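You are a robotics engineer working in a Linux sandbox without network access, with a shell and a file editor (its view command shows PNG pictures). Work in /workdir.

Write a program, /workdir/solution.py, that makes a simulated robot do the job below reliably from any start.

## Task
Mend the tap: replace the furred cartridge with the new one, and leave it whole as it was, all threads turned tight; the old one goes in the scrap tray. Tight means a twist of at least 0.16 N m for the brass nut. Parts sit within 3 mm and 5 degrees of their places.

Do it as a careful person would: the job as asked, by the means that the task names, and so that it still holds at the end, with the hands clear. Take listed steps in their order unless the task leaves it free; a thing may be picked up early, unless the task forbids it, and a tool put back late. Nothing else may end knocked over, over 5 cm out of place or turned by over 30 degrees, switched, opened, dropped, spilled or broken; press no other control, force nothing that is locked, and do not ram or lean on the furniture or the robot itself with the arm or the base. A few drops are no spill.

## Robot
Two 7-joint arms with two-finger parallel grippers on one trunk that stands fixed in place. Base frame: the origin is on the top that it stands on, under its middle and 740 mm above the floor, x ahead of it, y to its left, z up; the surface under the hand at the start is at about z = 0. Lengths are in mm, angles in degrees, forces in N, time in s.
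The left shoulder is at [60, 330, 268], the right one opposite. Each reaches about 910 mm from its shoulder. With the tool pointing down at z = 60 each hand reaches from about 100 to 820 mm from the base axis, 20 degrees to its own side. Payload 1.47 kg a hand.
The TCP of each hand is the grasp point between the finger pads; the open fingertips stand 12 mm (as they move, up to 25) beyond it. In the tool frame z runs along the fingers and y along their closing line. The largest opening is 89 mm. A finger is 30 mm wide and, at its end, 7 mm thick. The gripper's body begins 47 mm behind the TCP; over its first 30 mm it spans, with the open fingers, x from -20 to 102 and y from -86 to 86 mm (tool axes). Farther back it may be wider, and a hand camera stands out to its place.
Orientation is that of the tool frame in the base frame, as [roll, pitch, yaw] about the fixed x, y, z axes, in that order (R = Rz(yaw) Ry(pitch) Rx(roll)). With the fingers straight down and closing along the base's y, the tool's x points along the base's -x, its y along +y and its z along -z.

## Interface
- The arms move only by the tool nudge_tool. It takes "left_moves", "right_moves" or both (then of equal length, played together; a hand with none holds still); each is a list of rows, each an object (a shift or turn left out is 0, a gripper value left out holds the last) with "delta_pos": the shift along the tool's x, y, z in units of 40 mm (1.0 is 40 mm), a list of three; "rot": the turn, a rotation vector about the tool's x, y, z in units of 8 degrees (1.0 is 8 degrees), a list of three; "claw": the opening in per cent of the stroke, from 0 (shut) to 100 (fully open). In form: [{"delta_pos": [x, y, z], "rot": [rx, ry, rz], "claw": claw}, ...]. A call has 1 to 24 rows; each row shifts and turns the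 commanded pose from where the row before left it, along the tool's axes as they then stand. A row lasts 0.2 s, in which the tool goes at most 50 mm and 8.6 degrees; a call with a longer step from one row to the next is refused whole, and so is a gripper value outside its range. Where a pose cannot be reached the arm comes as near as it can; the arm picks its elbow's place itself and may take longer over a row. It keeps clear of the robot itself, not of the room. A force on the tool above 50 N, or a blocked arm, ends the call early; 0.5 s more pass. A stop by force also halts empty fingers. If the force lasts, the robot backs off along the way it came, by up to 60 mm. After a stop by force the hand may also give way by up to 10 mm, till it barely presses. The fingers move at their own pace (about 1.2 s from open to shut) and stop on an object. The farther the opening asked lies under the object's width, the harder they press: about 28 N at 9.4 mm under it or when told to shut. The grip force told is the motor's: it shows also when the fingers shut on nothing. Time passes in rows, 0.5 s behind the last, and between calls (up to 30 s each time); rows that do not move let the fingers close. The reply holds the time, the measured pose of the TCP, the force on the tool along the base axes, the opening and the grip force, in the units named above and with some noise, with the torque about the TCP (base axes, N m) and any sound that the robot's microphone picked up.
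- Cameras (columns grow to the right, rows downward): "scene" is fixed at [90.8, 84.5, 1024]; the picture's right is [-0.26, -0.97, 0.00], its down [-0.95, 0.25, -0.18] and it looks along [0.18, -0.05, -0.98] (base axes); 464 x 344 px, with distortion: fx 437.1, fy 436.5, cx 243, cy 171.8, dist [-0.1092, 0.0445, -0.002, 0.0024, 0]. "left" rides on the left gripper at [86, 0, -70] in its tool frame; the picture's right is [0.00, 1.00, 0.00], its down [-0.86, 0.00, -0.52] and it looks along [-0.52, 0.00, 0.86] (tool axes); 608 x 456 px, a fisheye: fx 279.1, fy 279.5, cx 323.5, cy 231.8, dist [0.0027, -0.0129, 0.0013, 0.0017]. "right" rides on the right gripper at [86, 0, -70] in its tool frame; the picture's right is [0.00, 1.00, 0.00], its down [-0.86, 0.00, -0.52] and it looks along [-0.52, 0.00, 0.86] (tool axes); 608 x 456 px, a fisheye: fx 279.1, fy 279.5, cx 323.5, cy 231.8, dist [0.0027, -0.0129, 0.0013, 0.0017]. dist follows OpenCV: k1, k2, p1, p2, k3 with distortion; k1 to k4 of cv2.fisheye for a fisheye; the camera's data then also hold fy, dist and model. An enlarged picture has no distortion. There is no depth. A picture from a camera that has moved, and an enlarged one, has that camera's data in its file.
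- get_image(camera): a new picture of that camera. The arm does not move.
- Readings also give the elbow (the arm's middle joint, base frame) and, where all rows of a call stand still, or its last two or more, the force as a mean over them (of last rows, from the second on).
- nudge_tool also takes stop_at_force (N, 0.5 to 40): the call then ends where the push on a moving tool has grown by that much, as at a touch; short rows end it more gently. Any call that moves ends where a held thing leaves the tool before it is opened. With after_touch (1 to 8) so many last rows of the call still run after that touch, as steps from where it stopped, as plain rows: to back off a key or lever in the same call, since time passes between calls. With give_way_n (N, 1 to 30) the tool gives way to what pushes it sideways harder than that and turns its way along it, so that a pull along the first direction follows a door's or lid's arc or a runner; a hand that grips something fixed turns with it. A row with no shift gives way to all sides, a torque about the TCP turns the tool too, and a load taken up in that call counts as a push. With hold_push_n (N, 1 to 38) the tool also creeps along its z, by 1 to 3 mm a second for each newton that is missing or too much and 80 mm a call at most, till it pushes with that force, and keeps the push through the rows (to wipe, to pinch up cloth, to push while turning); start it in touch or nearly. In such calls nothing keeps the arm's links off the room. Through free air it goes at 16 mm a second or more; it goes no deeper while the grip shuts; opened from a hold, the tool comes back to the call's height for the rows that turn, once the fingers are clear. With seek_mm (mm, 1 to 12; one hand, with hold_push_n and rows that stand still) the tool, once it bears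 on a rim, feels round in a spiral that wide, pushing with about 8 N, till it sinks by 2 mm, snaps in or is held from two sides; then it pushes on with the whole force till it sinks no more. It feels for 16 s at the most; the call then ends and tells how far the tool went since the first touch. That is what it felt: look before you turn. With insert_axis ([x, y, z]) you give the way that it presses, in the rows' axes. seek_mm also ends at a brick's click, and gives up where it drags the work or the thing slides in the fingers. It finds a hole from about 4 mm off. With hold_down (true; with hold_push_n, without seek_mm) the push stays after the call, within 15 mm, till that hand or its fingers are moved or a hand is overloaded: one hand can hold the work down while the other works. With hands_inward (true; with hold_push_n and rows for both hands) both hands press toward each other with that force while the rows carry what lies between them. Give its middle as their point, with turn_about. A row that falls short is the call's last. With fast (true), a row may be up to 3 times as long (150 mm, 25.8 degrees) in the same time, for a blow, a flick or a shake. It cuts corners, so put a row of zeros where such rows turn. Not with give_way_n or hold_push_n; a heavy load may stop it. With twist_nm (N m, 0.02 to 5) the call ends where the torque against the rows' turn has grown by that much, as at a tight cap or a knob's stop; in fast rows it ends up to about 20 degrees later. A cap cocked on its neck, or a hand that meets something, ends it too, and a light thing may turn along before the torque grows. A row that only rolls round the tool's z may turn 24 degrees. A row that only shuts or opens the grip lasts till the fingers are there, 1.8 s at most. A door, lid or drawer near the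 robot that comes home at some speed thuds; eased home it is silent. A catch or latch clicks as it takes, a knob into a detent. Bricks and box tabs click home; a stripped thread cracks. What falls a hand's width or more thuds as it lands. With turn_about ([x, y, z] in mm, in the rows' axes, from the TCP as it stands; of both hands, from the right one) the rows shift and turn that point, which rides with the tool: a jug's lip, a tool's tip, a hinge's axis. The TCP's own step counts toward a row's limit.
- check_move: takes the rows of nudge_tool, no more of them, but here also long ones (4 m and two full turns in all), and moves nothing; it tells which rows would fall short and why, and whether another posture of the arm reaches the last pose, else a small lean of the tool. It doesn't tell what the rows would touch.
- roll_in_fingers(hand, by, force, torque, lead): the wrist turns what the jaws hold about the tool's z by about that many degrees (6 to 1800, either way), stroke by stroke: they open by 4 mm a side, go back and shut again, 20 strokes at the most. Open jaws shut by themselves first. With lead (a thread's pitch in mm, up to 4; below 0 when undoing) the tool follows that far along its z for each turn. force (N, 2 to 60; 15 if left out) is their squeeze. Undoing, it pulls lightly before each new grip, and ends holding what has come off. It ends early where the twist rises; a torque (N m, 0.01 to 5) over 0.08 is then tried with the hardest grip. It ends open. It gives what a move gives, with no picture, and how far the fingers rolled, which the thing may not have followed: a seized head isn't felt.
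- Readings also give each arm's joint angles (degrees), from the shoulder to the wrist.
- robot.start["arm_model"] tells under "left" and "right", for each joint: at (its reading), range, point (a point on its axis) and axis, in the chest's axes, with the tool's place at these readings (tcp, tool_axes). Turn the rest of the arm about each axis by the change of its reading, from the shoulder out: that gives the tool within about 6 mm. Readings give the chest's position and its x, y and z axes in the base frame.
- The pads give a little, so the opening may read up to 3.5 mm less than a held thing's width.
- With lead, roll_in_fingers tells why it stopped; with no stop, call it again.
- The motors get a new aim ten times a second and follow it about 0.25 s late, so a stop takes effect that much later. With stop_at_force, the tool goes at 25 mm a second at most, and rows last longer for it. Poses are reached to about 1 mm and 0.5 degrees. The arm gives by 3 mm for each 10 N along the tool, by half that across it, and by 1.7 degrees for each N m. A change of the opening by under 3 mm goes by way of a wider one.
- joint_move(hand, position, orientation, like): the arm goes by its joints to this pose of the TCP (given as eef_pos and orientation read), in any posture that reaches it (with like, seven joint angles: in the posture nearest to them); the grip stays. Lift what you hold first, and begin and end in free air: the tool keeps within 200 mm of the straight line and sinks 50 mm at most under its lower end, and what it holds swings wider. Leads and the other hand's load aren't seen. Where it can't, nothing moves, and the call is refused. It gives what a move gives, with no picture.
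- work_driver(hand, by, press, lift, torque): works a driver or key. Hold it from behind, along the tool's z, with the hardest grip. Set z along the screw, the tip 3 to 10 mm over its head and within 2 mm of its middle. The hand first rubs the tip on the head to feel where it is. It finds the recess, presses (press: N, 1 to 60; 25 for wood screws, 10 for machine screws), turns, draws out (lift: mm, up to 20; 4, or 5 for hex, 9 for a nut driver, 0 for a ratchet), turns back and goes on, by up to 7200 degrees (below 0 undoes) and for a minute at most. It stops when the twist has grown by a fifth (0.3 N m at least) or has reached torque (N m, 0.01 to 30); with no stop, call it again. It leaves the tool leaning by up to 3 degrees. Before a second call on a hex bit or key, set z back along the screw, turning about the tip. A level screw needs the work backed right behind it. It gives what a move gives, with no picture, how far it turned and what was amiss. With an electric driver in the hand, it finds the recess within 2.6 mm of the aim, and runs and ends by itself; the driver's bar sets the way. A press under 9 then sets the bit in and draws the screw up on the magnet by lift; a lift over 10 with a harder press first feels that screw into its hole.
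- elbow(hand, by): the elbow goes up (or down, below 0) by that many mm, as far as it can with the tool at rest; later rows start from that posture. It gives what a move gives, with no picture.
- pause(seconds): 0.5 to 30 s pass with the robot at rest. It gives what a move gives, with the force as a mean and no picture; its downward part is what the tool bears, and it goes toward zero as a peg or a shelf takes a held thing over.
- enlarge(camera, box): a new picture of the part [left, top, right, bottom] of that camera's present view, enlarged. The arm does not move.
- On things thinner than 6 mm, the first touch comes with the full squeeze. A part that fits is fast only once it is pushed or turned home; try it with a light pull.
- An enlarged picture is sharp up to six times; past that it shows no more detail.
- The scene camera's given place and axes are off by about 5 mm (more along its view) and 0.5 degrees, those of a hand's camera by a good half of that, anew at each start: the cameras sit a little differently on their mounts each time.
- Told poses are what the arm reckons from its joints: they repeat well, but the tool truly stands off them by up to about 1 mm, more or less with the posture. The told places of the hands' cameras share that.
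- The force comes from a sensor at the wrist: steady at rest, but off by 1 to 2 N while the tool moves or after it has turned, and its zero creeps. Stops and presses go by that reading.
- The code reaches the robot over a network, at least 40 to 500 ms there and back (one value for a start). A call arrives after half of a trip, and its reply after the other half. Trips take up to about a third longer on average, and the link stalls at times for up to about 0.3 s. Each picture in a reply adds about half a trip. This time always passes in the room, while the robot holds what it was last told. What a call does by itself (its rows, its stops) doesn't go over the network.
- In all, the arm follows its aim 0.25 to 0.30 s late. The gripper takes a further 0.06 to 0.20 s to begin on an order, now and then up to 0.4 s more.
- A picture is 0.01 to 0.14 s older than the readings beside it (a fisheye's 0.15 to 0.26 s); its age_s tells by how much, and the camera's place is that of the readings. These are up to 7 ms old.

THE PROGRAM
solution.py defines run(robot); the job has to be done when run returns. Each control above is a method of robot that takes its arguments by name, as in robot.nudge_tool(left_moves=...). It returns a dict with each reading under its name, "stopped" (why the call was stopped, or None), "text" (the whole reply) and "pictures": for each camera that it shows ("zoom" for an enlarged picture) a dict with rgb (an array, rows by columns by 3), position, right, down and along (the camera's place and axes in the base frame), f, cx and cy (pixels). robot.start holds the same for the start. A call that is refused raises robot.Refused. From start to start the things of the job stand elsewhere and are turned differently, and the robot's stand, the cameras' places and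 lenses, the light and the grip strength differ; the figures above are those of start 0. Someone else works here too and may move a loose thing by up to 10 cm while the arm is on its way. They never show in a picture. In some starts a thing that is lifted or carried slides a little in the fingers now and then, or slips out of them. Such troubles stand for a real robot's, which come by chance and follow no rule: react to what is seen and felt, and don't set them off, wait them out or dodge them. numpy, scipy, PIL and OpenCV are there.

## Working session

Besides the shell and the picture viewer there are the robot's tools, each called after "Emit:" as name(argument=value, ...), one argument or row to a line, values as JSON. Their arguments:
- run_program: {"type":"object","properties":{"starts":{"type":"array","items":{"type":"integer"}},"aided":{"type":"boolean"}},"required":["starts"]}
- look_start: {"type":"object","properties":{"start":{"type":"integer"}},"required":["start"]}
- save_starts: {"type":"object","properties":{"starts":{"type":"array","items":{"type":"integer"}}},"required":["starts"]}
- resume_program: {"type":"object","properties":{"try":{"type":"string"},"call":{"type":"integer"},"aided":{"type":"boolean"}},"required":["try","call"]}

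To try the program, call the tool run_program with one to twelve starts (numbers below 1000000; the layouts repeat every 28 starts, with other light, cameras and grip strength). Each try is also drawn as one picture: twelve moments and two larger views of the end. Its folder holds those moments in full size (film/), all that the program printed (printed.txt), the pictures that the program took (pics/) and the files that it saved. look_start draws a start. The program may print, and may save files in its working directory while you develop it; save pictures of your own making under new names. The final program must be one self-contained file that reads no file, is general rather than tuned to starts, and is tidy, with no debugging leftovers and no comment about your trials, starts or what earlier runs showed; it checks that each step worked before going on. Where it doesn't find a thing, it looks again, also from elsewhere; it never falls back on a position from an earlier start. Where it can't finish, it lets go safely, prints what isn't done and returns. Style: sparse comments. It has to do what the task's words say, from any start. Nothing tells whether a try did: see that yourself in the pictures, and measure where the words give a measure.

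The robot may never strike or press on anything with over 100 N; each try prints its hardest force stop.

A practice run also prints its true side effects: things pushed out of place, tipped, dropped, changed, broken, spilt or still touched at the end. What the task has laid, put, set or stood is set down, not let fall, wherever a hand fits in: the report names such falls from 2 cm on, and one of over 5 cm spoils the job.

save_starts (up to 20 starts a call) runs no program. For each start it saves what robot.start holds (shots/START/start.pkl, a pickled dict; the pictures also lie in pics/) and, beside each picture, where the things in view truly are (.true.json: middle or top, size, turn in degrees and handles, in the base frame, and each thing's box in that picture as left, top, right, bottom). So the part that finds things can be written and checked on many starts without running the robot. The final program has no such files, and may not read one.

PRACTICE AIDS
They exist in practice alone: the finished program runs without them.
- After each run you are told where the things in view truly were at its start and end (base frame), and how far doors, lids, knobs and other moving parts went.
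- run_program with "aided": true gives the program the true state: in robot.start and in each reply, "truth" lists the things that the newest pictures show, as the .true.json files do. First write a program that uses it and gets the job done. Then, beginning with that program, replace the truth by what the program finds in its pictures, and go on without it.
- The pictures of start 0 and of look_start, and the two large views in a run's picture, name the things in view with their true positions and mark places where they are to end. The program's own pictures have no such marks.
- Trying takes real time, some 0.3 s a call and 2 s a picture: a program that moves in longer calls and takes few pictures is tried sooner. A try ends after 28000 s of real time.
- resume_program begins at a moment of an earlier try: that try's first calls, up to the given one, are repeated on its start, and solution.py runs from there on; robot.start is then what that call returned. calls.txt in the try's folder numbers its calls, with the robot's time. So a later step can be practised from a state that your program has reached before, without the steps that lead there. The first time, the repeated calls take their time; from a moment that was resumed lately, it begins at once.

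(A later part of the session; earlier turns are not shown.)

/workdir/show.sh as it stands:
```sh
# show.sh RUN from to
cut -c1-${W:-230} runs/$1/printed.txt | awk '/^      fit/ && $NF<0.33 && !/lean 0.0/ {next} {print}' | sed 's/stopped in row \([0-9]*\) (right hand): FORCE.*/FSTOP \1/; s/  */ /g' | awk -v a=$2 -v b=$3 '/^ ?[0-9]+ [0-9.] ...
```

```bash
cd /workdir && ls runs/018_start5 | head -30; cat runs/018_start5/printed.txt | cut -c1-220 | sed -n 1,420p | awk 'NR>=40' | head -230
```

```text
calls.txt
film
film.png
fit_008.jpg
fit_010.jpg
fit_012.jpg
fit_014.jpg
fit_016.jpg
fit_018.jpg
fit_020.jpg
fit_023.jpg
fit_025.jpg
fit_037.jpg
fit_044.jpg
fit_056.jpg
fit_063.jpg
fit_075.jpg
fit_082.jpg
fit_122.jpg
fit_128.jpg
fit_139.jpg
fit_144.jpg
fit_150.jpg
fit_157.jpg
fit_158.jpg
fit_164.jpg
fit_168.jpg
fit_175.jpg
fit_176.jpg
fit_213.jpg
 36   74.0 r [273.8  68.4  95.7] e [-0.21 -1.41 -0.33] yaw 59.8 lean 0.1 F [0.  0.6 0.4] M [-0.1  -0.01  0.  ] w 24.1 J7 3 
      fit n=37 pos [275.17  70.92  68.2 ] lean 1.5 yaw 59.7 match 0.77
   HELD cap True [ 3.53 -0.42 27.71] [-0.08 -1.38  0.05] true [276.0, 72.0, 75.0] yaw -120.0 tilt 1 @74
 38   76.8 r [274.8  67.4  49.3] e [ 0.49 -0.74 -0.32] yaw 59.8 lean 1.2 F [0.  0.6 0. ] M [-0.09  0.    0.  ] w 24.1 J7 5 
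 39   79.9 r [274.9  67.7  35.4] e [ 0.59 -0.44 13.78] yaw 59.8 lean 1.2 F [-0.1 -0.2  0.9] M [0.01 0.   0.  ] w 24.1 J7 5 stopped in row 11 (right hand): FORCE the row's line, as far along as the tool got
 40   81.5 r [274.9  67.7  35.3] e [ 0.   0.  -0.1] yaw 59.8 lean 1.2 F [-0.2 -0.4  0.3] M [ 0.06 -0.03  0.  ] w 40.0 J7 5 
## take lever cpu 6
 41   84.1 r [275.1  67.  244.7] e [ 0.2 -0.7 -0.3] yaw 59.8 lean 1.2 F [-0.1 -0.3 -0.1] M [ 0.04 -0.02 -0.01] w 40.0 J7 1 
 42   86.5 r [382.5 200.  245.3] e [-1.05  0.67  0.3 ] yaw 95.3 lean 0.3 F [-0.2 -0.2  0.3] M [ 0.02 -0.02  0.  ] w 40.0 J7 -32 
 43   88.0 r [383.8 199.2 239.6] e [ 0.25 -0.13  0.8 ] yaw 95.3 lean 0.2 F [-0.2 -0.5  0.2] M [ 0.07 -0.02  0.  ] w 68.0 J7 -33 
      fit n=44 pos [383.34 199.1  171.04] lean 2.1 yaw 95.3 match 0.59
   SEEN lever [383.35 199.46 181.04] true [380.0, 233.0, 180.0] yaw -85.0 tilt 2 @88
 45   90.1 r [383.8 199.2 239.7] e [0.46 0.1  0.63] yaw 95.3 lean 0.2 F [ 0.1 -0.3  0. ] M [0.04 0.02 0.  ] w 68.0 J7 -33 
 46   91.7 r [383.1 199.3 225. ] e [-0.24  0.2  -0.03] yaw 95.3 lean 0.2 F [ 0.3 -0.3  0.5] M [0.04 0.05 0.01] w 68.0 J7 -32 
 47   94.0 r [382.8 199.5 197.2] e [-0.54  0.4   0.36] yaw 95.3 lean 0.2 F [-0.1  0.  -0.2] M [ 0.01 -0.01  0.  ] w 68.0 J7 -32 
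 48   96.4 r [383.  199.4 197.3] e [-0.21  0.2   0.37] yaw 95.3 lean 0.2 F [ 0.1  0.1 -0.1] M [-0.03 -0.03 -0.01] w 43.9 J7 -32 
 49   99.1 r [382.7 198.7 231.6] e [-0.51 -0.5   0.35] yaw 95.3 lean 0.2 F [ 0.   0.3 -1.3] M [-0.05  0.   -0.01] w 43.9 J7 -32 
 50  100.9 r [383. 199. 251.] e [-0.21 -0.2  -0.25] yaw 95.3 lean 0.2 F [-0.1  0.  -1.2] M [ 0.   -0.02 -0.01] w 43.9 J7 -32 
## park lever cpu 6
 52  104.4 r [298.9 106.1 250.9] e [-0.27  0.08 -0.35] yaw 95.3 lean 2.0 F [ 0.  -0.1 -0.9] M [-0.01  0.    0.  ] w 43.9 J7 -34 
   BARE True (array([180.,  96.,   0.]), 34)
 54  107.6 r [179.3  94.9 251.4] e [-0.34 -0.45  0.15] yaw 95.3 lean 2.4 F [ 0.   0.3 -0.3] M [-0.06  0.01 -0.01] w 43.9 J7 -24 
 55  110.4 r [179.6  95.2  85.5] e [-0.04 -0.15 -0.75] yaw 95.3 lean 2.3 F [-0.1 -0.3 -0.8] M [ 0.03 -0.02  0.  ] w 43.9 J7 -18 
      fit n=56 pos [179.16  95.83  59.28] lean 0.6 yaw 94.5 match 0.56
      fit n=56 pos [179.17  95.81  59.27] lean 0.6 yaw 94.9 match 0.57
      fit n=56 pos [179.9   88.32  53.67] lean 4.9 yaw 95.4 match 0.27
      fit n=56 pos [179.24  97.38  49.93] lean 15.1 yaw 95.5 match 0.15
      fit n=56 pos [179.41  94.28  57.74] lean 12.2 yaw 94.7 match 0.18
      fit n=56 pos [178.46 104.34  58.95] lean 24.3 yaw 95.4 match 0.11
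      fit n=56 pos [181.01  77.08  50.84] lean 23.4 yaw 95.5 match 0.13
      fit n=56 pos [179.54 111.58  47.82] lean 33.2 yaw 95.3 match 0.12
      fit n=56 pos [180.57  84.15  60.34] lean 32.7 yaw 95.8 match 0.13
   HELD lever True [ 0.19 -0.45 26.22] [ 0.07 -2.1   0.36] true [177.0, 130.0, 70.0] yaw -85.0 tilt 0 @110
 57  113.8 r [181.   94.9  40. ] e [ 0.47  0.   -0.2 ] yaw 95.3 lean 2.3 F [ 0.  -0.3 -0.7] M [0.02 0.   0.  ] w 43.9 J7 -16 
 58  116.9 r [180.9  95.1  26.2] e [ 0.37  0.2  14.  ] yaw 95.3 lean 2.3 F [-0.2  0.5 -0.4] M [-0.03 -0.06  0.  ] w 43.9 J7 -15 stopped in row 11 (right hand): FORCE the row's line, as far along as the tool got
 59  118.4 r [180.8  95.   26.1] e [-0.1 -0.1 -0.1] yaw 95.3 lean 2.3 F [-0.2 -0.1 -0.6] M [ 0.03 -0.04  0.  ] w 60.5 J7 -15 
## take shroud cpu 8
 60  121.0 r [180.8  95.3 245. ] e [-0.1  0.2  0. ] yaw 95.3 lean 2.3 F [-0.1  0.  -0.3] M [ 0.01 -0.01 -0.01] w 60.5 J7 -24 
 61  123.8 r [383.7 199.9 244.9] e [ 0.15  0.57 -0.1 ] yaw 95.4 lean 0.3 F [ 0.2  0.  -0.3] M [0.   0.03 0.  ] w 60.5 J7 -32 
 62  126.0 r [383.2 200.2 216.8] e [-0.35  0.87 -0.2 ] yaw 95.4 lean 0.3 F [ 0.1  0.3 -0.5] M [-0.04  0.01  0.  ] w 78.4 J7 -31 
      fit n=63 pos [383.44 199.23 122.59] lean 0.1 yaw 95.1 match 0.68
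   SEEN shroud [383.48 199.23 145.59] true [384.0, 200.0, 146.0] yaw -85.0 tilt 0 @126
 64  128.2 r [383.1 199.6 216.6] e [-0.34  0.37 -0.33] yaw 94.9 lean 0.3 F [ 0.1 -0.1 -0.3] M [0.02 0.01 0.  ] w 78.4 J7 -31 
 65  129.7 r [383.2 199.6 202.6] e [-0.24  0.37  0.01] yaw 94.9 lean 0.2 F [-0.1  0.4 -0.2] M [-0.06 -0.01  0.  ] w 78.4 J7 -31 
 66  132.5 r [383.7 199.6 165. ] e [0.26 0.37 0.01] yaw 95.3 lean 0.4 F [ 0.1 -0.3  0. ] M [0.04 0.02 0.  ] w 78.4 J7 -32 
 67  135.0 r [383.6 199.6 165.2] e [0.1  0.28 0.21] yaw 95.3 lean 0.4 F [ 0.2 -0.2  0.1] M [0.03 0.03 0.01] w 54.0 J7 -32 
 68  138.2 r [383.1 199.2 206.9] e [-0.4  -0.12  0.29] yaw 95.4 lean 0.4 F [ 0.3  0.7 -0.7] M [-0.09  0.04 -0.01] w 54.0 J7 -32 
 69  140.3 r [383.3 199.  267.7] e [-0.2  -0.32  0.09] yaw 95.4 lean 0.4 F [ 0.   0.3 -0.5] M [-0.04  0.    0.  ] w 54.0 J7 -32 
## park shroud cpu 8
 71  144.7 r [371.7 -83.7 267.7] e [-0.29 -0.11  0.09] yaw 120.0 lean 0.3 F [-0.1  0.5 -0.5] M [-0.08 -0.02  0.  ] w 53.6 J7 -83 
   BARE True (array([372., -84.,   8.]), 39)
 73  147.0 r [371.7 -83.7 267.7] e [-0.29 -0.11  0.09] yaw 120.0 lean 0.3 F [ 0.1  0.4 -0.3] M [-0.06  0.01  0.  ] w 53.6 J7 -83 
 74  149.7 r [372.2 -83.6 110.4] e [ 0.21 -0.01 -0.21] yaw 120.0 lean 0.3 F [ 0.   0.5 -0.4] M [-0.08 -0.01  0.  ] w 53.6 J7 -82 
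      fit n=75 pos [371.95 -84.18  68.71] lean 0.8 yaw 119.8 match 0.73
   HELD shroud True [-0.14 -0.49 41.76] [ 0.13 -0.19  0.17] true [372.0, -84.0, 92.0] yaw -66.0 tilt 0 @150
 76  152.6 r [372.6 -83.3  62.9] e [ 0.26  0.49 -0.85] yaw 120.0 lean 0.3 F [0.1 0.4 0. ] M [-0.07  0.01  0.01] w 53.6 J7 -81 
 77  155.9 r [373.1 -82.9  49.6] e [ 0.76  0.89 13.85] yaw 120.0 lean 0.3 F [ 0.  -0.4  0.3] M [0.02 0.03 0.  ] w 53.6 J7 -80 stopped in row 12 (right hand): FORCE the row's line, as far along as the tool got
 78  157.4 r [373.2 -82.8  49.6] e [0.1 0.1 0. ] yaw 120.0 lean 0.3 F [ 0.1 -0.3  0. ] M [0.04 0.03 0.  ] w 69.5 J7 -80 
## take nut cpu 9
 79  160.1 r [371.9 -83.6 245.2] e [-1.2 -0.7  0.2] yaw 120.0 lean 0.3 F [ 0.1 -0.3 -0.2] M [0.04 0.01 0.  ] w 69.5 J7 -83 
 80  163.0 r [382.6 199.9 244.6] e [-0.95  0.57 -0.4 ] yaw 95.5 lean 0.1 F [ 0.3 -0.4 -0.4] M [0.06 0.03 0.  ] w 69.5 J7 -31 
 81  165.2 r [383.7 199.3 208.6] e [ 0.15 -0.03  0.2 ] yaw 95.0 lean 0.1 F [ 0.1 -0.1 -0.3] M [0.02 0.01 0.  ] w 71.6 J7 -30 
      fit n=82 pos [383.35 199.18 127.19] lean 0.1 yaw 95.1 match 0.64
   SEEN nut [383.36 199.19 143.69] true [384.0, 200.0, 144.0] yaw -85.0 tilt 0 @165
 83  167.2 r [383.6 199.3 208.6] e [0.25 0.12 0.13] yaw 95.0 lean 0.1 F [ 0.2  0.1 -0.5] M [-0.01  0.03  0.  ] w 71.6 J7 -30 
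 84  168.8 r [383.1 199.7 194.1] e [-0.25  0.52 -0.09] yaw 95.0 lean 0.1 F [ 0.1 -0.3  0. ] M [0.04 0.01 0.  ] w 71.6 J7 -30 
 85  171.4 r [382.9 199.2 163.4] e [-0.45  0.02 -0.1 ] yaw 95.0 lean 0.2 F [ 0.1 -0.2 -0.1] M [0.02 0.01 0.  ] w 71.6 J7 -30 
 86  174.2 r [384.1 199.2 163.9] e [0.86 0.01 0.43] yaw 95.2 lean 0.1 F [2.7 2.1 0. ] M [-0.02  0.04  0.06] w 47.6 J7 -30 
## unscrew  cpu 10
 87  175.7 r [383.4 199.2 163.4] e [ 0.16  0.01 -0.07] yaw 95.2 lean 0.1 F [-0.2  0.  -0.3] M [ 0.   -0.03 -0.01] w 62.0 J7 -30 
 88  176.8 r [383.4 199.2 163.4] e [ 0.05  0.02 -0.1 ] yaw 95.2 lean 0.1 F [ 0.   0.1 -0.2] M [-0.01 -0.01  0.  ] w 62.0 J7 -30 
 89  179.2 r [383.1 198.8 163. ] e [-0.26 -0.39 -0.47] yaw -45.6 lean 0.1 F [ 0.4  0.2 -0.3] M [-0.03  0.05 -0.01] w 62.0 J7 101 
 90  181.5 r [383.6 199.8 163.4] e [ 0.24  0.61 -0.07] yaw -45.3 lean 0.1 F [ 2.7  2.6 -0.4] M [-0.07  0.08  0.01] w 47.2 J7 101 
 91  184.8 r [384.2 199.2 164.7] e [0.84 0.01 0.23] yaw -164.8 lean 0.3 F [ 2.6  4.  -0.9] M [-0.07 -0.01 -0.03] w 47.2 J7 -124 
 92  186.8 r [384.2 199.2 164.7] e [0.84 0.01 0.23] yaw -164.6 lean 0.3 F [-0.4 -0.1  0.4] M [ 0.01 -0.04  0.  ] w 61.6 J7 -124 
 93  187.9 r [383.2 199.3 164.5] e [-0.15  0.12  0.  ] yaw -165.1 lean 0.3 F [-0.5  0.1 -0.1] M [-0.01 -0.08  0.  ] w 61.6 J7 -123 
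 94  191.1 r [383.3 199.4 164.6] e [-0.01  0.19  0.1 ] yaw -39.2 lean 0.4 F [ 0.5  0.4 -0.4] M [-0.06  0.08 -0.01] w 61.6 J7 96 
 95  193.4 r [383.5 199.8 164.1] e [ 0.19  0.59 -0.4 ] yaw -38.9 lean 0.4 F [0.8 0.  0. ] M [0.02 0.08 0.  ] w 47.2 J7 96 
 96  196.6 r [384.4 199.8 165.5] e [1.09 0.59 0.  ] yaw -158.6 lean 0.2 F [ 2.   1.3 -0.1] M [-0.04 -0.08 -0.01] w 47.2 J7 -129 
 97  198.1 r [383.3 199.4 165.5] e [-0.01  0.19  0.  ] yaw -159.1 lean 0.2 F [-0.4  0.1  0.1] M [-0.03 -0.06  0.01] w 61.6 J7 -129 
 98  199.3 r [383.3 199.4 165.5] e [-0.05  0.22  0.  ] yaw -159.1 lean 0.2 F [-0.4  0.3  0.2] M [-0.05 -0.06  0.01] w 61.6 J7 -129 
 99  202.6 r [383.3 199.  166.4] e [-0.04 -0.24  0.9 ] yaw -38.1 lean 0.4 F [ 0.6  0.3 -0.2] M [-0.05  0.09 -0.01] w 61.6 J7 95 
100  204.9 r [383.8 199.5 166.3] e [0.46 0.26 0.8 ] yaw -38.0 lean 0.3 F [2.1 1.7 1.2] M [-0.08 -0.05 -0.01] w 47.2 J7 95 
101  208.1 r [384.  199.3 167.2] e [0.67 0.06 0.7 ] yaw -157.6 lean 0.1 F [2.5 2.5 0.5] M [ 0.02 -0.19 -0.02] w 47.2 J7 -130 
102  209.7 r [383.3 199.4 166.4] e [-0.03  0.16 -0.1 ] yaw -158.1 lean 0.0 F [-0.9  0.1  0.2] M [-0.02 -0.13  0.  ] w 61.6 J7 -130 
103  210.8 r [383.4 199.4 166.4] e [ 0.05  0.22 -0.1 ] yaw -158.1 lean 0.1 F [-1.  -0.1  0.3] M [ 0.01 -0.14  0.01] w 61.6 J7 -130 
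104  214.0 r [383.4 198.6 166.6] e [ 0.04 -0.64  0.13] yaw -38.2 lean 0.2 F [-0.2 -0.8 -0.7] M [ 0.1  -0.03 -0.01] w 61.6 J7 95 
105  216.3 r [384.  199.4 166.8] e [0.64 0.16 0.33] yaw -37.9 lean 0.1 F [ 2.5  2.5 -0.1] M [-0.07  0.07  0.02] w 47.6 J7 95 
106  219.5 r [383.5 199.3 167.8] e [0.14 0.06 0.33] yaw -158.0 lean 0.1 F [ 1.5  2.  -0.1] M [-0.08 -0.07 -0.02] w 47.6 J7 -130 
107  221.2 r [383.5 199.3 167.8] e [ 0.14  0.06 -3.67] yaw -158.0 lean 0.1 F [ 0.   0.  -0.1] M [ 0.01 -0.05 -0.02] w 47.6 J7 -130 stopped in row 4 (right hand): FORCE the row's line, as far along as the tool got
108  222.4 r [383.5 199.3 167.8] e [0.14 0.06 0.33] yaw -158.0 lean 0.1 F [1.8 1.7 0. ] M [ 0.   -0.02  0.02] w 47.6 J7 -130 
109  224.0 r [382.8 198.9 168. ] e [-0.56 -0.34  0.53] yaw -158.5 lean 0.1 F [ 0.  -0.1  0.2] M [0.02 0.   0.  ] w 62.0 J7 -129 
110  225.2 r [382.8 198.9 167.9] e [-0.55 -0.28  0.4 ] yaw -158.5 lean 0.1 F [0. 0. 0.] M [0.01 0.   0.  ] w 62.0 J7 -129 
111  228.4 r [383.1 198.8 167.9] e [ 0.3 -0.1  0. ] yaw -38.1 lean 0.1 F [0.4 0.3 0. ] M [-0.04  0.06 -0.01] w 62.0 J7 95 
112  230.7 r [383.6 199.5 167.8] e [ 0.8  0.6 -0.1] yaw -37.8 lean 0.1 F [ 3.2  2.3 -0.7] M [-0.02  0.13  0.  ] w 47.2 J7 95 
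113  233.8 r [383.6 199.  168.6] e [ 0.8  0.1 -0.3] yaw -157.4 lean 0.4 F [2.  1.5 0.4] M [ 0.05 -0.06 -0.01] w 47.2 J7 -130 
114  235.6 r [382.2 198.7 172.5] e [-0.6 -0.2 -0.4] yaw -157.6 lean 0.1 F [ 0.   0.1 -1.6] M [-0.01 -0.01  0.  ] w 47.2 J7 -130 
115  237.1 r [383.  199.1 181.5] e [0.2  0.2  0.19] yaw -157.7 lean 0.2 F [ 0.  -0.2 -1.2] M [0.03 0.   0.01] w 47.2 J7 -130 
116  239.3 r [383.3 199.1 260.7] e [ 0.5   0.2  -0.61] yaw -157.7 lean 0.1 F [ 0.4 -0.2 -1. ] M [ 0.03  0.05 -0.01] w 47.2 J7 -132 
## park nut cpu 10
118  244.8 r [ 408.3 -167.7  261.1] e [ 0.3   0.3  -0.21] yaw 95.2 lean 0.3 F [ 0.5  0.2 -1.3] M [-0.04  0.07 -0.01] w 46.8 J7 -75 
   BARE True (array([ 408., -168.,    0.]), 35.75)
120  247.1 r [ 408.3 -167.6  261.1] e [ 0.3   0.4  -0.21] yaw 95.2 lean 0.3 F [ 0.7  0.2 -1.5] M [-0.04  0.1  -0.01] w 46.8 J7 -75 
121  249.8 r [ 408.1 -167.2   96.1] e [ 0.1   0.8  -0.21] yaw 95.2 lean 0.3 F [ 0.8  0.1 -1.5] M [-0.02  0.12  0.  ] w 46.8 J7 -71 
      fit n=122 pos [ 407.77 -167.75   51.71] lean 1.1 yaw 95.2 match 0.75
   HELD nut True [ 0.21 -0.45 44.4 ] [ 0.03 -0.37  0.  ] true [408.0, -167.0, 68.0] yaw -74.0 tilt 0 @250
123  252.7 r [ 408.6 -168.    58.4] e [0.12 0.46 0.01] yaw 95.2 lean 0.4 F [ 0.9  0.1 -1. ] M [-0.02  0.13 -0.01] w 46.8 J7 -69 
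124  255.9 r [ 408.9 -167.4   44.4] e [ 0.42  1.06 14.01] yaw 95.2 lean 0.4 F [0.  0.1 0.5] M [-0.01  0.    0.  ] w 46.8 J7 -67 stopped in row 11 (right hand): FORCE the row's line, as far along as the tool got
125  257.5 r [ 407.6 -167.6   44.5] e [-1.3 -0.2  0.1] yaw 95.2 lean 0.4 F [-0.2  0.  -0.2] M [ 0.01 -0.03  0.  ] w 62.4 J7 -68 
## take furred cartridge cpu 11
126  260.0 r [ 408.6 -168.9  245.3] e [-0.3 -1.5  0.3] yaw 95.2 lean 0.4 F [-0.2  0.  -0.3] M [ 0.   -0.03  0.  ] w 62.4 J7 -76 
127  263.8 r [384.1 199.9 249.2] e [0.55 0.57 0.2 ] yaw 95.1 lean 0.2 F [-0.1 -0.1  0. ] M [ 0.02 -0.01 -0.01] w 59.1 J7 -26 
      fit n=128 pos [382.63 198.78 116.85] lean 0.2 yaw 95.1 match 0.63
   SEEN furred cartridge [382.7  198.89 158.85] true [383.0, 199.0, 159.0] yaw -85.0 tilt 0 @264
129  265.9 r [383.2 199.4 249.4] e [0.57 0.62 0.3 ] yaw 95.1 lean 0.2 F [0.2 0.2 0. ] M [-0.02  0.03  0.  ] w 59.1 J7 -26 
130  267.5 r [383.  198.5 234.8] e [ 0.37 -0.28 -0.05] yaw 95.1 lean 0.2 F [ 0.2 -0.2 -0.1] M [0.04 0.02 0.  ] w 59.1 J7 -26 
131  271.6 r [382.8 198.6 164.5] e [ 0.17 -0.18 -0.25] yaw 95.1 lean 0.2 F [ 0.   0.2 -0.2] M [-0.03 -0.01 -0.01] w 59.1 J7 -24 
132  273.4 r [383.3 199.4 165. ] e [0.63 0.67 0.31] yaw 95.0 lean 0.2 F [-0.3  0.1  0.6] M [-0.06  0.    0.  ] w 34.8 J7 -24 
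133  275.6 r [383.  198.7 186.7] e [ 0.33 -0.03 -0.45] yaw 95.1 lean 0.2 F [-0.2 -0.1 -0.9] M [ 0.01 -0.04  0.  ] w 34.8 J7 -25 
134  277.8 r [383.3 198.5 272.9] e [ 0.63 -0.23 -0.25] yaw 95.0 lean 0.2 F [ 0.1 -0.1 -0.5] M [ 0.01  0.02 -0.01] w 34.8 J7 -26 
## scrap furred cartridge cpu 11
136  281.0 r [416.8  30.5 273.4] e [ 0.07 -0.06  0.25] yaw 89.7 lean 0.1 F [ 0.  -0.1 -0.5] M [0.01 0.   0.  ] w 34.8 J7 -41 
   TRAY [412.  30.   8.] 180.0 4.0
138  284.4 r [412.4  30.4 119.7] e [-0.33 -0.16 -0.45] yaw 89.7 lean 0.2 F [ 0.   0.2 -0.3] M [-0.03  0.01  0.  ] w 34.8 J7 -35 
      fit n=139 pos [412.26  30.61  71.29] lean 0.7 yaw 89.8 match 0.58
      fit n=139 pos [412.52  30.81  68.48] lean 8.8 yaw 89.6 match 0.26
      fit n=139 pos [412.26  30.6   71.3 ] lean 0.7 yaw 89.8 match 0.58
      fit n=139 pos [412.45  34.76  70.95] lean 18.2 yaw 88.4 match 0.27
      fit n=139 pos [412.22  19.09  76.31] lean 14.4 yaw 90.3 match 0.19
      fit n=139 pos [412.34  36.54  71.27] lean 28.3 yaw 89.6 match 0.15
      fit n=139 pos [412.08  10.8   72.92] lean 22.4 yaw 89.2 match 0.18
      fit n=139 pos [411.93  35.48  71.66] lean 34.7 yaw 90.3 match 0.15
      fit n=139 pos [412.26  -4.64  87.45] lean 33.6 yaw 89.5 match 0.16
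   HELD furred cartridge True [ 0.7  -0.52 48.09] [ 0.05  0.28 -0.14] true [412.0, 31.0, 114.0] yaw -91.0 tilt 0 @284
140  287.9 r [412.6  29.6  73.6] e [ 0.13  0.06 -0.49] yaw 89.7 lean 0.2 F [ 0.2 -0.2 -0.6] M [0.03 0.02 0.  ] w 34.8 J7 -32 
141  291.1 r [412.5  29.8  59.8] e [ 0.03  0.26 13.71] yaw 89.7 lean 0.2 F [0.  0.5 0.7] M [-0.04 -0.04  0.01] w 34.8 J7 -31 stopped in row 11 (right hand): FORCE the row's line, as far along as the tool got
142  292.9 r [413.   29.2  59.8] e [ 0.5 -0.6  0. ] yaw 89.7 lean 0.2 F [-0.2  0.1  0.2] M [-0.02 -0.03  0.01] w 50.8 J7 -31 
143  295.2 r [412.2  29.8 144.8] e [-0.3  0.   0. ] yaw 89.7 lean 0.2 F [-0.4  0.  -0.1] M [ 0.01 -0.05  0.  ] w 50.8 J7 -36 
      fit n=144 pos [412.2   29.1   11.86] lean 0.9 yaw 89.8 match 0.66
   SEEN furred cartridge [412.28  29.16  53.85] true [413.0, 30.0, 54.0] yaw -91.0 tilt 0 @295
145  298.3 r [412.4  29.9 244.9] e [ 0.2  0.1 -0.1] yaw 89.7 lean 0.2 F [-0.1  0.3 -0.3] M [-0.05 -0.01  0.  ] w 50.8 J7 -40 
   TRAY [412.  30.   8.] 180.0 0.0
## take new cartridge cpu 12
148  301.7 r [230.2   7.4 245. ] e [-0.03 -0.54  0.  ] yaw 95.4 lean 0.2 F [0.  0.2 0. ] M [-0.02  0.    0.  ] w 50.8 J7 -45 
149  304.3 r [230.1   7.7 141. ] e [-0.13 -0.24 -0.31] yaw 95.4 lean 0.2 F [0.  0.1 0. ] M [-0.02  0.    0.  ] w 58.8 J7 -41 
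      fit n=150 pos [229.9    7.38   8.06] lean 0.2 yaw 95.1 match 0.75
   SEEN new cartridge [229.94   7.49  50.06] true [230.0, 8.0, 50.0] yaw -106.0 tilt 0 @304
151  306.4 r [230.2   7.7 141.2] e [ 0.3   0.32 -0.04] yaw 95.4 lean 0.2 F [-0.1 -0.1 -0.2] M [ 0.02 -0.02  0.  ] w 58.8 J7 -41 
152  308.2 r [230.1   7.1 125.5] e [ 0.2  -0.28 -0.56] yaw 95.4 lean 0.2 F [-0.3  0.   0.1] M [ 0.   -0.04  0.01] w 58.8 J7 -40 
153  312.2 r [229.8   7.3  55.7] e [-0.1  -0.08 -0.26] yaw 95.4 lean 0.2 F [ 0.3 -0.2  0. ] M [0.02 0.04 0.  ] w 58.8 J7 -29 
154  314.2 r [229.8   7.2  55.8] e [-0.08 -0.16 -0.1 ] yaw 95.0 lean 0.2 F [ 0.  -0.3  0.2] M [0.04 0.01 0.  ] w 34.8 J7 -28 
155  317.6 r [230.1   7.3 273.4] e [ 0.22 -0.06  0.66] yaw 95.1 lean 0.1 F [ 0.1  0.1 -0.9] M [-0.02  0.02  0.  ] w 34.8 J7 -45 
## mount new cartridge cpu 13
156  320.7 r [385.9 174.1 273.3] e [ 0.21 -0.15  0.56] yaw 95.0 lean 0.1 F [ 0.4  0.2 -0.9] M [-0.04  0.05  0.  ] w 34.8 J7 -26 
      fit n=157 pos [385.19 174.11 224.81] lean 0.8 yaw 95.1 match 0.71
   HELD new cartridge True [ 1.09 -0.51 48.23] [ 0.03  0.46 -0.12] true [385.0, 175.0, 267.0] yaw -106.0 tilt 0 @321
      fit n=158 pos [383.13 198.91  -0.29] lean 0.0 yaw 95.1 match 0.77
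   TAP [383.13 198.91  -0.  ] 95.3
159  324.5 r [384.1 197.7 273.2] e [ 0.43 -0.55  0.32] yaw 95.0 lean 0.5 F [-0.2 -0.3 -0.8] M [ 0.04 -0.03  0.  ] w 34.8 J7 -25 
160  329.2 r [384.5 197.3 187.2] e [ 0.83 -0.95 -0.04] yaw 95.0 lean 0.5 F [ 0.2  0.1 -0.5] M [-0.01  0.02  0.01] w 34.8 J7 -23 
161  333.0 r [383.9 197.7 164.7] e [ 0.23 -0.55  3.46] yaw 95.0 lean 0.2 F [-0.1  0.8  1.1] M [ 0.04  0.01 -0.01] w 34.8 J7 -22 stopped in row 13 (right hand): FORCE the row's line, as far along as the tool got
   LOWER new cartridge True [ 0.23 -0.55 -0.54]
162  334.5 r [384.2 196.8 164.5] e [ 0.3 -0.9 -0.2] yaw 95.0 lean 0.2 F [0.2 0.3 0.3] M [-0.04  0.03  0.  ] w 50.8 J7 -22 
163  337.3 r [384.4 197.2 252. ] e [ 0.5 -0.5  0. ] yaw 95.0 lean 0.2 F [ 0.3 -0.1  0. ] M [0.01 0.05 0.  ] w 50.8 J7 -25 
      fit n=164 pos [383.43 198.2  117.11] lean 0.3 yaw 95.3 match 0.72
   SEEN new cartridge [383.47 198.38 159.11] true [384.0, 198.0, 159.0] yaw -106.0 tilt 0 @337
## take nut cpu 14
166  342.1 r [ 408.9 -166.8  246.8] e [0.42 0.11 1.8 ] yaw 95.1 lean 0.3 F [0.  0.  0.1] M [0.01 0.   0.  ] w 50.8 J7 -76 
167  344.6 r [ 408.8 -166.5  133.7] e [0.32 0.41 0.7 ] yaw 95.1 lean 0.3 F [0.3 0.3 0.4] M [-0.04  0.04  0.  ] w 71.6 J7 -73 
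      fit n=168 pos [ 407.27 -168.17    0.15] lean 1.3 yaw 95.2 match 0.87
   SEEN nut [ 407.28 -168.13   16.64] true [408.0, -168.0, 17.0] yaw -74.0 tilt 0 @345
169  346.7 r [ 407.9 -168.4  133.7] e [ 0.63 -0.23  0.47] yaw 95.1 lean 0.1 F [-0.1  0.1  0.4] M [-0.01 -0.01  0.  ] w 71.6 J7 -74 
170  348.9 r [ 407.3 -168.2   67.2] e [ 0.03 -0.03  0.06] yaw 95.1 lean 0.1 F [-0.1 -0.3  0.3] M [ 0.04 -0.01  0.  ] w 71.6 J7 -69 
171  351.4 r [ 407.8 -168.2   36.5] e [ 0.53 -0.03  0.04] yaw 95.1 lean 0.2 F [ 0.4  0.3 -0.2] M [-0.04  0.06  0.01] w 71.6 J7 -66 
172  353.7 r [ 407.8 -168.2   36.6] e [ 0.4  -0.02  0.13] yaw 95.6 lean 0.1 F [ 0.5  0.5 -0.3] M [-0.06  0.04  0.01] w 46.8 J7 -66 
173  357.1 r [ 407.5 -168.7  261.7] e [ 0.1  -0.52  0.25] yaw 95.6 lean 0.1 F [ 0.   0.3 -1.7] M [-0.04  0.    0.  ] w 46.8 J7 -77 
## mount nut cpu 14
174  360.7 r [385.5 173.4 261.2] e [-0.5  -0.59 -0.25] yaw 96.0 lean 0.1 F [-0.3  0.4 -1.7] M [-0.06 -0.05  0.01] w 46.8 J7 -27 
      fit n=175 pos [385.3  173.53 224.27] lean 0.8 yaw 95.5 match 0.71
   HELD nut True [ 0.78 -0.38 36.72] [-0.11 -0.22  0.41] true [385.0, 174.0, 241.0] yaw -73.0 tilt 0 @361
      fit n=176 pos [383.55 198.18  -0.13] lean 0.0 yaw 95.3 match 0.60
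   TAP [383.55 198.18  -0.  ] 95.3
177  364.3 r [383.8 197.4 261. ] e [-0.3   0.09 -0.39] yaw 96.0 lean 0.1 F [ 0.  -0.2 -1.5] M [0.03 0.   0.  ] w 46.8 J7 -26 
178  368.6 r [383.3 197.6 181. ] e [-0.8   0.29 -0.71] yaw 96.0 lean 0.4 F [-0.2  0.  -1.6] M [ 0.   -0.03  0.  ] w 46.8 J7 -23 
179  371.2 r [383.6 198.4 168.5] e [-0.5   1.09  8.39] yaw 96.0 lean 0.4 F [ 0.1 -0.3  0.3] M [ 0.03 -0.01  0.  ] w 46.8 J7 -23 stopped in row 8 (right hand): FORCE the row's line, as far along as the tool got
   LOWER nut True [-0.5   1.09  4.39]
## tighten  cpu 14
180  372.8 r [382.8 198.1 168.5] e [-0.8 -0.3  0. ] yaw 96.0 lean 0.4 F [-0.3  0.   0. ] M [ 0.   -0.05 -0.01] w 62.4 J7 -23 
181  374.0 r [383.  197.2 168.3] e [-0.55 -0.98  0.21] yaw 96.0 lean 0.1 F [ 0.   0.4 -0.2] M [-0.06 -0.01 -0.01] w 62.4 J7 -23 
182  375.9 r [383.8 197.5 168. ] e [ 0.8  0.3 -0.3] yaw -157.3 lean 0.1 F [-1.8 -0.4 -0.1] M [ 0.07 -0.26  0.01] w 62.4 J7 -123 
183  378.2 r [382.6 198.8 168.8] e [-0.4  1.6  0.5] yaw -157.4 lean 0.2 F [-0.9  2.6  1.4] M [ 0.   -0.12  0.  ] w 47.2 J7 -123 
184  379.6 r [382.6 198.8 168.8] e [-0.4  1.6  1.7] yaw -157.4 lean 0.2 F [-1.  2.  3.] M [-0.06 -0.07 -0.01] w 47.2 J7 -123 
185  387.8 r [384.3 198.5 167.7] e [1.3 1.3 1.6] yaw -37.3 lean 0.1 F [ 2.5  5.3 -0.1] M [-0.11  0.09  0.01] w 47.2 J7 101 
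186  389.8 r [384.3 198.5 167.6] e [1.3 1.3 1.5] yaw -37.3 lean 0.1 F [ 0.5  0.5 -0.3] M [-0.08  0.07 -0.01] w 61.6 J7 101 
187  390.9 r [384.3 198.5 167.6] e [0.75 0.32 0.51] yaw -37.3 lean 0.1 F [ 0.7  0.3 -0.1] M [-0.05  0.1  -0.01] w 61.6 J7 101 
188  394.1 r [383.8 199.  168. ] e [-0.13  0.66  0.65] yaw -166.5 lean 0.2 F [0.  0.6 0.2] M [-0.09 -0.01 -0.01] w 61.6 J7 -114 
189  396.4 r [383.7 198.9 168.2] e [-0.23  0.56  0.85] yaw -166.7 lean 0.2 F [-0.1  0.3  0.1] M [-0.05 -0.03  0.  ] w 46.8 J7 -114 
190  403.4 r [383.4 199.1 167.1] e [-0.53  0.76  0.75] yaw -46.8 lean 0.1 F [ 2.1  3.5 -0.2] M [0.03 0.15 0.02] w 46.8 J7 109 
191  405.0 r [383.9 198.5 168. ] e [-0.03  0.16  1.65] yaw -46.6 lean 0.0 F [ 0.7  0.3 -0.4] M [-0.04  0.1  -0.01] w 62.4 J7 109 
192  406.1 r [383.9 198.5 167.9] e [0.35 0.32 1.81] yaw -46.6 lean 0.1 F [ 0.8  0.1 -0.3] M [-0.02  0.11 -0.01] w 62.4 J7 109 
193  409.4 r [383.3 198.3 167. ] e [-0.37  0.01  0.3 ] yaw -167.0 lean 0.2 F [0.1 0.  0.2] M [ 0.    0.02 -0.01] w 62.4 J7 -114 
194  412.1 r [383.3 198.8 167.9] e [-0.37  0.51  1.2 ] yaw -167.2 lean 0.2 F [0.5 2.9 0.1] M [-0.01  0.01 -0.02] w 47.6 J7 -114 
195  421.9 r [383.6 198.6 167. ] e [-0.07  0.31  1.3 ] yaw -47.1 lean 0.1 F [ 1.4  1.3 -2.3] M [ 0.    0.11 -0.03] w 47.6 J7 110 
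196  424.2 r [383.7 198.5 167.6] e [0.03 0.21 1.9 ] yaw -47.1 lean 0.1 F [ 0.9  0.4 -0.1] M [-0.08  0.13 -0.01] w 62.0 J7 110 
197  425.4 r [382.6 198.6 166.6] e [-0.95  0.42  1.51] yaw -47.1 lean 0.1 F [1.  0.3 0. ] M [-0.04  0.15 -0.02] w 62.0 J7 110 
198  428.5 r [383.7 198.  167.9] e [ 0.39 -0.29  2.43] yaw -166.7 lean 0.3 F [-0.2 -0.1  0.3] M [ 0.01 -0.02  0.  ] w 62.0 J7 -114 
199  430.8 r [383.4 198.7 167.5] e [0.09 0.41 2.03] yaw -167.0 lean 0.3 F [-0.1  2.8  0. ] M [ 0.18  0.07 -0.01] w 47.6 J7 -114 
200  439.0 r [383.6 198.7 166.5] e [0.29 0.41 2.03] yaw -47.1 lean 0.1 F [ 1.7  1.2 -0.4] M [ 0.04  0.13 -0.02] w 47.2 J7 110 
201  440.5 r [383.7 198.4 167.5] e [0.39 0.11 3.03] yaw -47.1 lean 0.1 F [ 1.   0.1 -0.2] M [-0.01  0.15 -0.01] w 62.0 J7 110 
202  441.7 r [383.6 198.5 166.4] e [0.05 0.32 2.31] yaw -47.1 lean 0.1 F [ 1.   0.1 -0.3] M [ 0.    0.15 -0.01] w 62.0 J7 110 
203  445.0 r [383.3 198.6 167.1] e [-0.26  0.34  2.43] yaw -166.7 lean 0.2 F [ 0.1 -0.3  0. ] M [0.04 0.02 0.  ] w 62.0 J7 -114 
204  447.3 r [383.3 198.6 167. ] e [-0.26  0.34  2.33] yaw -167.0 lean 0.2 F [0.3 3.3 0.2] M [-0.06  0.   -0.01] w 46.8 J7 -114 
205  452.1 r [383.4 198.8 166.6] e [-0.16  0.54  2.93] yaw 92.2 lean 0.2 F [-0.5  0.3  0.5] M [ 0.01  0.   -0.09] w 46.8 J7 -20 stopped in row 12 (right hand): the torque grew by the amount asked; the commanded pose is n
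206  453.5 r [383.5 199.  166.6] e [0.1 0.2 0. ] yaw 89.6 lean 0.2 F [ 0.7  0.  -0.3] M [0.02 0.06 0.12] w 46.8 J7 -18 
207  454.9 r [383.5 199.  166.6] e [0.1 0.2 0. ] yaw 86.5 lean 0.2 F [ 1.1  0.2 -0.3] M [-0.03  0.09  0.18] w 46.8 J7 -15 
208  456.2 r [383.6 199.  166.6] e [0.2 0.2 0. ] yaw 83.9 lean 0.2 F [ 0.6  0.1 -0.1] M [0.02 0.09 0.22] w 46.8 J7 -12 
209  457.6 r [383.6 199.  166.6] e [0.2 0.2 0. ] yaw 80.8 lean 0.2 F [ 0.3  0.4 -0.2] M [-0.03  0.03  0.23] w 46.8 J7 -9 
210  459.0 r [383.6 199.1 166.6] e [0.2 0.3 0. ] yaw 77.9 lean 0.2 F [ 1.1 -0.1 -0.4] M [-0.02  0.09  0.27] w 46.8 J7 -7 
211  460.6 r [383.6 199.1 166.6] e [0.2 0.3 0. ] yaw 77.4 lean 0.2 F [ 0.5 -0.2 -0.5] M [0.04 0.06 0.  ] w 62.4 J7 -6 
212  463.3 r [383.7 199.  251.4] e [ 0.3  0.2 -0.6] yaw 77.4 lean 0.2 F [ 0.6 -0.2 -0.5] M [ 0.03  0.08 -0.01] w 62.4 J7 -8 
      fit n=213 pos [383.01 198.29 127.19] lean 0.1 yaw 95.3 match 0.71
   SEEN nut [383.04 198.3  143.69] true [383.0, 199.0, 144.0] yaw -68.0 tilt 0 @463
## take shroud cpu 15
215  467.7 r [371.9 -83.5 245.5] e [-0.9  -0.43  0.5 ] yaw 119.7 lean 0.2 F [ 0.4 -0.5 -0.5] M [0.07 0.05 0.  ] w 62.4 J7 -88 
216  470.3 r [372.  -82.8 133.1] e [-0.8   0.27  0.1 ] yaw 119.7 lean 0.1 F [ 0.4  0.  -0.2] M [0.01 0.05 0.  ] w 78.4 J7 -85 
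      fit n=217 pos [372.45 -84.36   8.04] lean 1.1 yaw 119.8 match 0.77
   SEEN shroud [372.47 -84.32  31.04] true [373.0, -84.0, 31.0] yaw -66.0 tilt 0 @470
218  472.5 r [372.5 -84.  132.8] e [ 0.05  0.36 -0.23] yaw 119.7 lean 0.1 F [ 0.2 -0.6 -0.5] M [0.09 0.02 0.  ] w 78.4 J7 -85 
219  474.5 r [371.8 -84.5  88.3] e [-0.65 -0.14  0.26] yaw 119.7 lean 0.1 F [ 0.3  0.2 -0.2] M [-0.02  0.03  0.  ] w 78.4 J7 -81 
220  477.2 r [372.1 -84.7  50.8] e [-0.35 -0.34  0.36] yaw 119.7 lean 0.1 F [-0.2  0.  -0.7] M [ 0.   -0.03  0.  ] w 78.4 J7 -77 
```

```bash
cd /workdir && sed -n 296,322p src/e_job.py; sh show.sh 018_start5 221 300
```

```text
    def set_down(self, place):
        """Lower the held part to that pose until it rests, and let go."""
        hand = self.hand
        hand.move((place @ self.held.inverse()).shifted(UP * 60), settle=2)
        seen = self.look_in_hand()
        tool = place @ self.held.inverse()
        hand.move(tool.shifted(UP * (14 if seen else 50)), step=20)
        if not hand.move(tool.shifted(-UP * 14), step=1.6, stop_at_force=3, free=False):
            raise Retry('it found no rest')
        self.release()

    def is_bare(self, place, radius):
        """Look whether the place is still free; what lies there becomes an obstacle."""
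        near = np.linalg.norm((self.bench.cells - place) * FLAT, axis=-1) < radius
        taken = ndimage.binary_opening(np.isnan(self.bench.bare(self.hand.picture())), iterations=2) & near
        if taken.any():
            self.strays.append(Block(upright(self.bench.cells[taken].mean(0)), (0, 0), 45, 95))
        return not taken.any()

    def park(self, part):
        outline = [r * part.shape.radius * toward(a) for a in range(0, 360, 45) for r in (.5, 1.3)]
        outline += [x * X for x in (50, 85) if part is LEVER]
        cloud = np.vstack([self.held.inverse()(hull(part.width + 24)), outline])
        points = {yaw: upright(0 * X, yaw)(cloud) for yaw in (self.tap.yaw, *YAWS[::2])}
        for _ in range(4):
            for spot, yaw in self.free_places(points, part.shape.radius, part, self.tap.pos - 100 * Y)[:200:8]:
                tool = upright(spot, yaw) @ self.held.inverse()
221 479.5 r [372.4 -84.4 51.1] e [0.04 0.05 0.57] yaw 119.7 lean 0.1 F [-0.4 -0.3 2.2] M [0.01 0. 0.01] w 53.6 J7 -77 
222 482.9 r [371.9 -84.3 267.3] e [-0.46 0.15 -0.76] yaw 119.7 lean 0.1 F [-0.1 -0.2 -0.7] M [ 0.03 -0.01 -0.01] w 53.6 J7 -89 
## mount shroud cpu 15
223 486.1 r [386.3 173.1 267.6] e [ 0.49 -0.17 -0.46] yaw 95.2 lean 0.1 F [ 0.1 -0.3 -1. ] M [ 0.04 0.01 -0.01] w 53.6 J7 -27 
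 fit n=224 pos [385.8 173.12 224.72] lean 0.5 yaw 95.2 match 0.70
 HELD shroud True [ 0.51 -0.36 43.03] [-0.15 -0.1 -0.1 ] true [386.0, 173.0, 248.0] yaw -91.0 tilt 0 @486
 fit n=225 pos [383.1 198.41 0.37] lean 0.0 yaw 95.3 match 0.58
 TAP [383.1 198.41 0. ] 95.3
226 490.0 r [383.3 198.1 267.6] e [-0.33 0.22 -0.34] yaw 95.2 lean 0.2 F [ 0.2 0.2 -0.4] M [-0.03 0.03 -0.01] w 53.6 J7 -25 
227 493.7 r [383.9 198.1 206.1] e [ 0.27 0.22 -0.92] yaw 95.1 lean 0.3 F [-0.1 0.2 -0.5] M [-0.03 -0.01 0. ] w 53.6 J7 -24 
228 499.6 r [383.4 198.6 165.8] e [-0.23 0.72 3.78] yaw 95.1 lean 0.1 F [ 0. -0.3 0.6] M [0.04 0.03 0.01] w 53.6 J7 -23 FSTOP 23
 LOWER shroud True [-0.23 0.72 -0.22]
229 501.2 r [383.4 198.6 165.8] e [0. 0. 0.] yaw 95.1 lean 0.1 F [ 0.1 -0.3 -0.3] M [ 0.04 0.01 -0.01] w 69.5 J7 -23 
230 504.0 r [383.9 197.7 251.8] e [ 0.5 -0.9 -0.2] yaw 95.1 lean 0.1 F [ 0.4 -0.1 0.2] M [0.02 0.05 0. ] w 69.5 J7 -25 
 fit n=231 pos [383.1 198.53 122.8 ] lean 0.2 yaw 95.3 match 0.69
 SEEN shroud [383.15 198.47 145.8 ] true [383.0, 199.0, 146.0] yaw -91.0 tilt 0 @504
## take lever cpu 17
233 508.1 r [180.5 96.2 246.3] e [ 0.12 -0.1 1.3 ] yaw 95.1 lean 0.1 F [ 0.4 -0.2 0.1] M [0.03 0.05 0. ] w 69.5 J7 -26 
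234 510.7 r [180. 96. 133.4] e [-0.38 -0.3 0.4 ] yaw 95.1 lean 0.3 F [ 0.2 -0.2 0.2] M [0.03 0.03 0. ] w 67.6 J7 -18 
 fit n=235 pos [180.03 95.38 -0.09] lean 0.8 yaw 94.5 match 0.67
 SEEN lever [180.07 95.41 9.91] true [178.0, 130.0, 10.0] yaw -85.0 tilt 0 @511
236 512.9 r [180. 96.1 133.5] e [-0.03 0.72 0.37] yaw 94.5 lean 0.3 F [ 0.1 -0.3 0.1] M [0.04 0.02 0. ] w 67.6 J7 -17 
237 515.1 r [179.6 94.9 54.1] e [-0.43 -0.48 0.19] yaw 94.6 lean 0.1 F [0. 0. 0.3] M [0.01 0. 0. ] w 67.6 J7 -6 
238 517.5 r [179.8 95.7 27.1] e [-0.23 0.32 1.39] yaw 94.6 lean 0.3 F [0.5 1.2 1.9] M [ 0.01 -0.06 0.04] w 68.0 J7 -2 
239 519.9 r [179.8 95.6 25.7] e [-0.18 0.14 -0.36] yaw 94.6 lean 0.1 F [ 0.4 -0.1 -0.2] M [-0.01 0.06 0. ] w 43.9 J7 -2 
240 523.3 r [179.6 95.2 250.4] e [-0.38 -0.26 -0.39] yaw 94.6 lean 0.1 F [ 0.3 0.2 -1.2] M [-0.05 0.05 -0.01] w 43.9 J7 -25 
## mount lever cpu 17
241 526.0 r [336.8 168.7 250.2] e [-0.49 -0.53 -0.59] yaw 95.2 lean 0.3 F [ 0.3 0. -1.1] M [-0.02 0.03 0. ] w 43.9 J7 -23 
 fit n=242 pos [336.47 170.71 225.18] lean 1.0 yaw 95.2 match 0.54
 fit n=242 pos [336.47 170.71 225.17] lean 1.0 yaw 93.4 match 0.58
 HELD lever True [ 2.88 -0.45 25.07] [0.15 0.36 1.72] true [334.0, 205.0, 236.0] yaw -87.0 tilt 0 @526
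 fit n=243 pos [383.08 198.68 -0.42] lean 0.0 yaw 95.3 match 0.46
 TAP [383.08 198.68 -0. ] 95.3
244 531.1 r [384.2 195.6 250.6] e [ 0.41 0.12 -0.04] yaw 96.9 lean 0.3 F [-0.1 0.5 -1.1] M [-0.09 -0.01 0. ] w 43.6 J7 -26 
245 533.3 r [383.9 194.7 229.7] e [ 0.11 -0.78 -0.38] yaw 96.9 lean 0.3 F [ 0.4 0.3 -1.1] M [-0.06 0.06 0. ] w 43.6 J7 -26 
246 538.5 r [383.6 195.3 196.6] e [-0.19 -0.18 4.72] yaw 96.9 lean 0.3 F [-0.4 -0.5 0.4] M [ 0.04 -0.02 0.01] w 43.6 J7 -25 FSTOP 20
 LOWER lever True [-0.19 -0.18 0.72]
247 540.1 r [383.6 195.3 196.5] e [ 0. 0. -0.1] yaw 96.9 lean 0.3 F [-0.1 -0.3 -0.3] M [ 0.05 -0.03 0.01] w 59.1 J7 -25 
248 542.6 r [383.7 195.2 252.3] e [ 0.1 -0.1 0.3] yaw 96.9 lean 0.3 F [-0.2 -0.4 0. ] M [ 0.05 -0.03 0.01] w 59.1 J7 -26 
 fit n=249 pos [382.99 197.5 171.03] lean 2.2 yaw 94.2 match 0.54
 SEEN lever [382.99 197.89 181.02] true [382.0, 232.0, 180.0] yaw -88.0 tilt 2 @543
## take cap cpu 19
251 546.6 r [277.2 70.3 244.7] e [ 0.56 -1.14 -0.3 ] yaw 59.9 lean 0.2 F [ 0. -0.3 0. ] M [0.04 0. 0.01] w 59.1 J7 0 
252 549.1 r [276.4 70.7 133.3] e [-0.24 -0.74 0.3 ] yaw 60.0 lean 0.1 F [0. 0.1 0.2] M [-0.01 0. 0.01] w 48.0 J7 5 
 fit n=253 pos [275.77 70.46 8.12] lean 0.3 yaw 59.7 match 0.96
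 SEEN cap [275.79 70.48 15.12] true [276.0, 71.0, 15.0] yaw -120.0 tilt 0 @549
254 551.2 r [275.5 70.7 133.4] e [-0.27 0.24 0.3 ] yaw 60.0 lean 0.1 F [ 0.4 -0.1 0.1] M [0.01 0.05 0. ] w 48.0 J7 5 
255 553.4 r [275.4 70.1 56.2] e [-0.37 -0.36 0.08] yaw 59.4 lean 0.3 F [0.1 0.1 0.2] M [-0.02 0.01 0.01] w 48.0 J7 14 
256 555.5 r [276.1 70.6 36.3] e [0.33 0.14 0.38] yaw 59.9 lean 0.3 F [-0.1 -0.2 -0.1] M [ 0.03 -0.02 -0.01] w 48.0 J7 16 
257 557.5 r [276. 70.4 36.2] e [ 0.15 -0.09 0.19] yaw 59.9 lean 0.3 F [-0.3 -0.3 0.1] M [ 0.06 -0.03 0. ] w 24.1 J7 16 
258 561.0 r [276.1 70.8 253.3] e [0.25 0.31 0.22] yaw 59.9 lean 0.2 F [-0.1 -0.2 -0.2] M [ 0.03 -0.02 0. ] w 24.1 J7 -1 
## mount cap cpu 19
259 563.7 r [385.6 174.2 253.4] e [-0.02 0.33 0.32] yaw 95.4 lean 0.5 F [-0.1 -0.5 -0.3] M [ 0.08 -0.01 0. ] w 24.1 J7 -26 
 fit n=260 pos [385.35 173.63 224.71] lean 0.6 yaw 95.2 match 0.79
 HELD cap True [ 0.56 -0.39 28.38] [-0.21 -0.1 0.17] true [385.0, 174.0, 232.0] yaw -85.0 tilt 0 @564
 fit n=261 pos [383.13 198.47 0.88] lean 0.0 yaw 95.3 match 0.53
 TAP [383.13 198.47 0. ] 95.3
262 567.5 r [383.9 197. 253. ] e [ 0.17 -0.46 -0.16] yaw 95.4 lean 0.4 F [-0.4 -0.4 0. ] M [ 0.06 -0.06 0. ] w 24.1 J7 -25 
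263 569.5 r [384. 197. 233.6] e [ 0.27 -0.46 0.22] yaw 95.4 lean 0.4 F [-0.2 -0.1 0.1] M [ 0.01 -0.02 0. ] w 24.1 J7 -25 
264 574.0 r [383.8 197.5 220.4] e [0.07 0.04 5.02] yaw 95.4 lean 0.4 F [-0.3 0.2 1. ] M [-0.02 0. 0. ] w 24.1 J7 -24 FSTOP 18
 LOWER cap True [0.07 0.04 1.02]
265 578.3 r [383.8 198.1 219.3] e [0. 0.6 6.9] yaw 95.4 lean 0.3 F [-1.5 -2. 10.6] M [-0.14 0.07 0.01] w 24.1 J7 -24 heard: snap
266 580.8 r [383.8 198.1 219.2] e [0. 0.6 6.8] yaw 95.4 lean 0.3 F [ 0. 0.4 -0.1] M [-0.06 0.01 0.01] w 40.0 J7 -24 
267 583.1 r [383.8 197.4 251.6] e [ 0. -0.1 -0.4] yaw 95.4 lean 0.3 F [-0.4 0.2 0.2] M [-0.04 -0.05 -0.01] w 40.0 J7 -25 
 fit n=268 pos [383.23 198.17 191.04] lean 0.1 yaw 95.3 match 0.81
 SEEN cap [383.23 198.19 198.04] true [383.0, 199.0, 198.0] yaw -85.0 tilt 0 @583
269 586.0 r [383.8 197.9 322.1] e [0. 0.5 0.5] yaw 95.4 lean 0.3 F [ 0.1 0.1 -0.3] M [-0.02 0.02 0. ] w 40.0 J7 -26 
END 269 586.0
```

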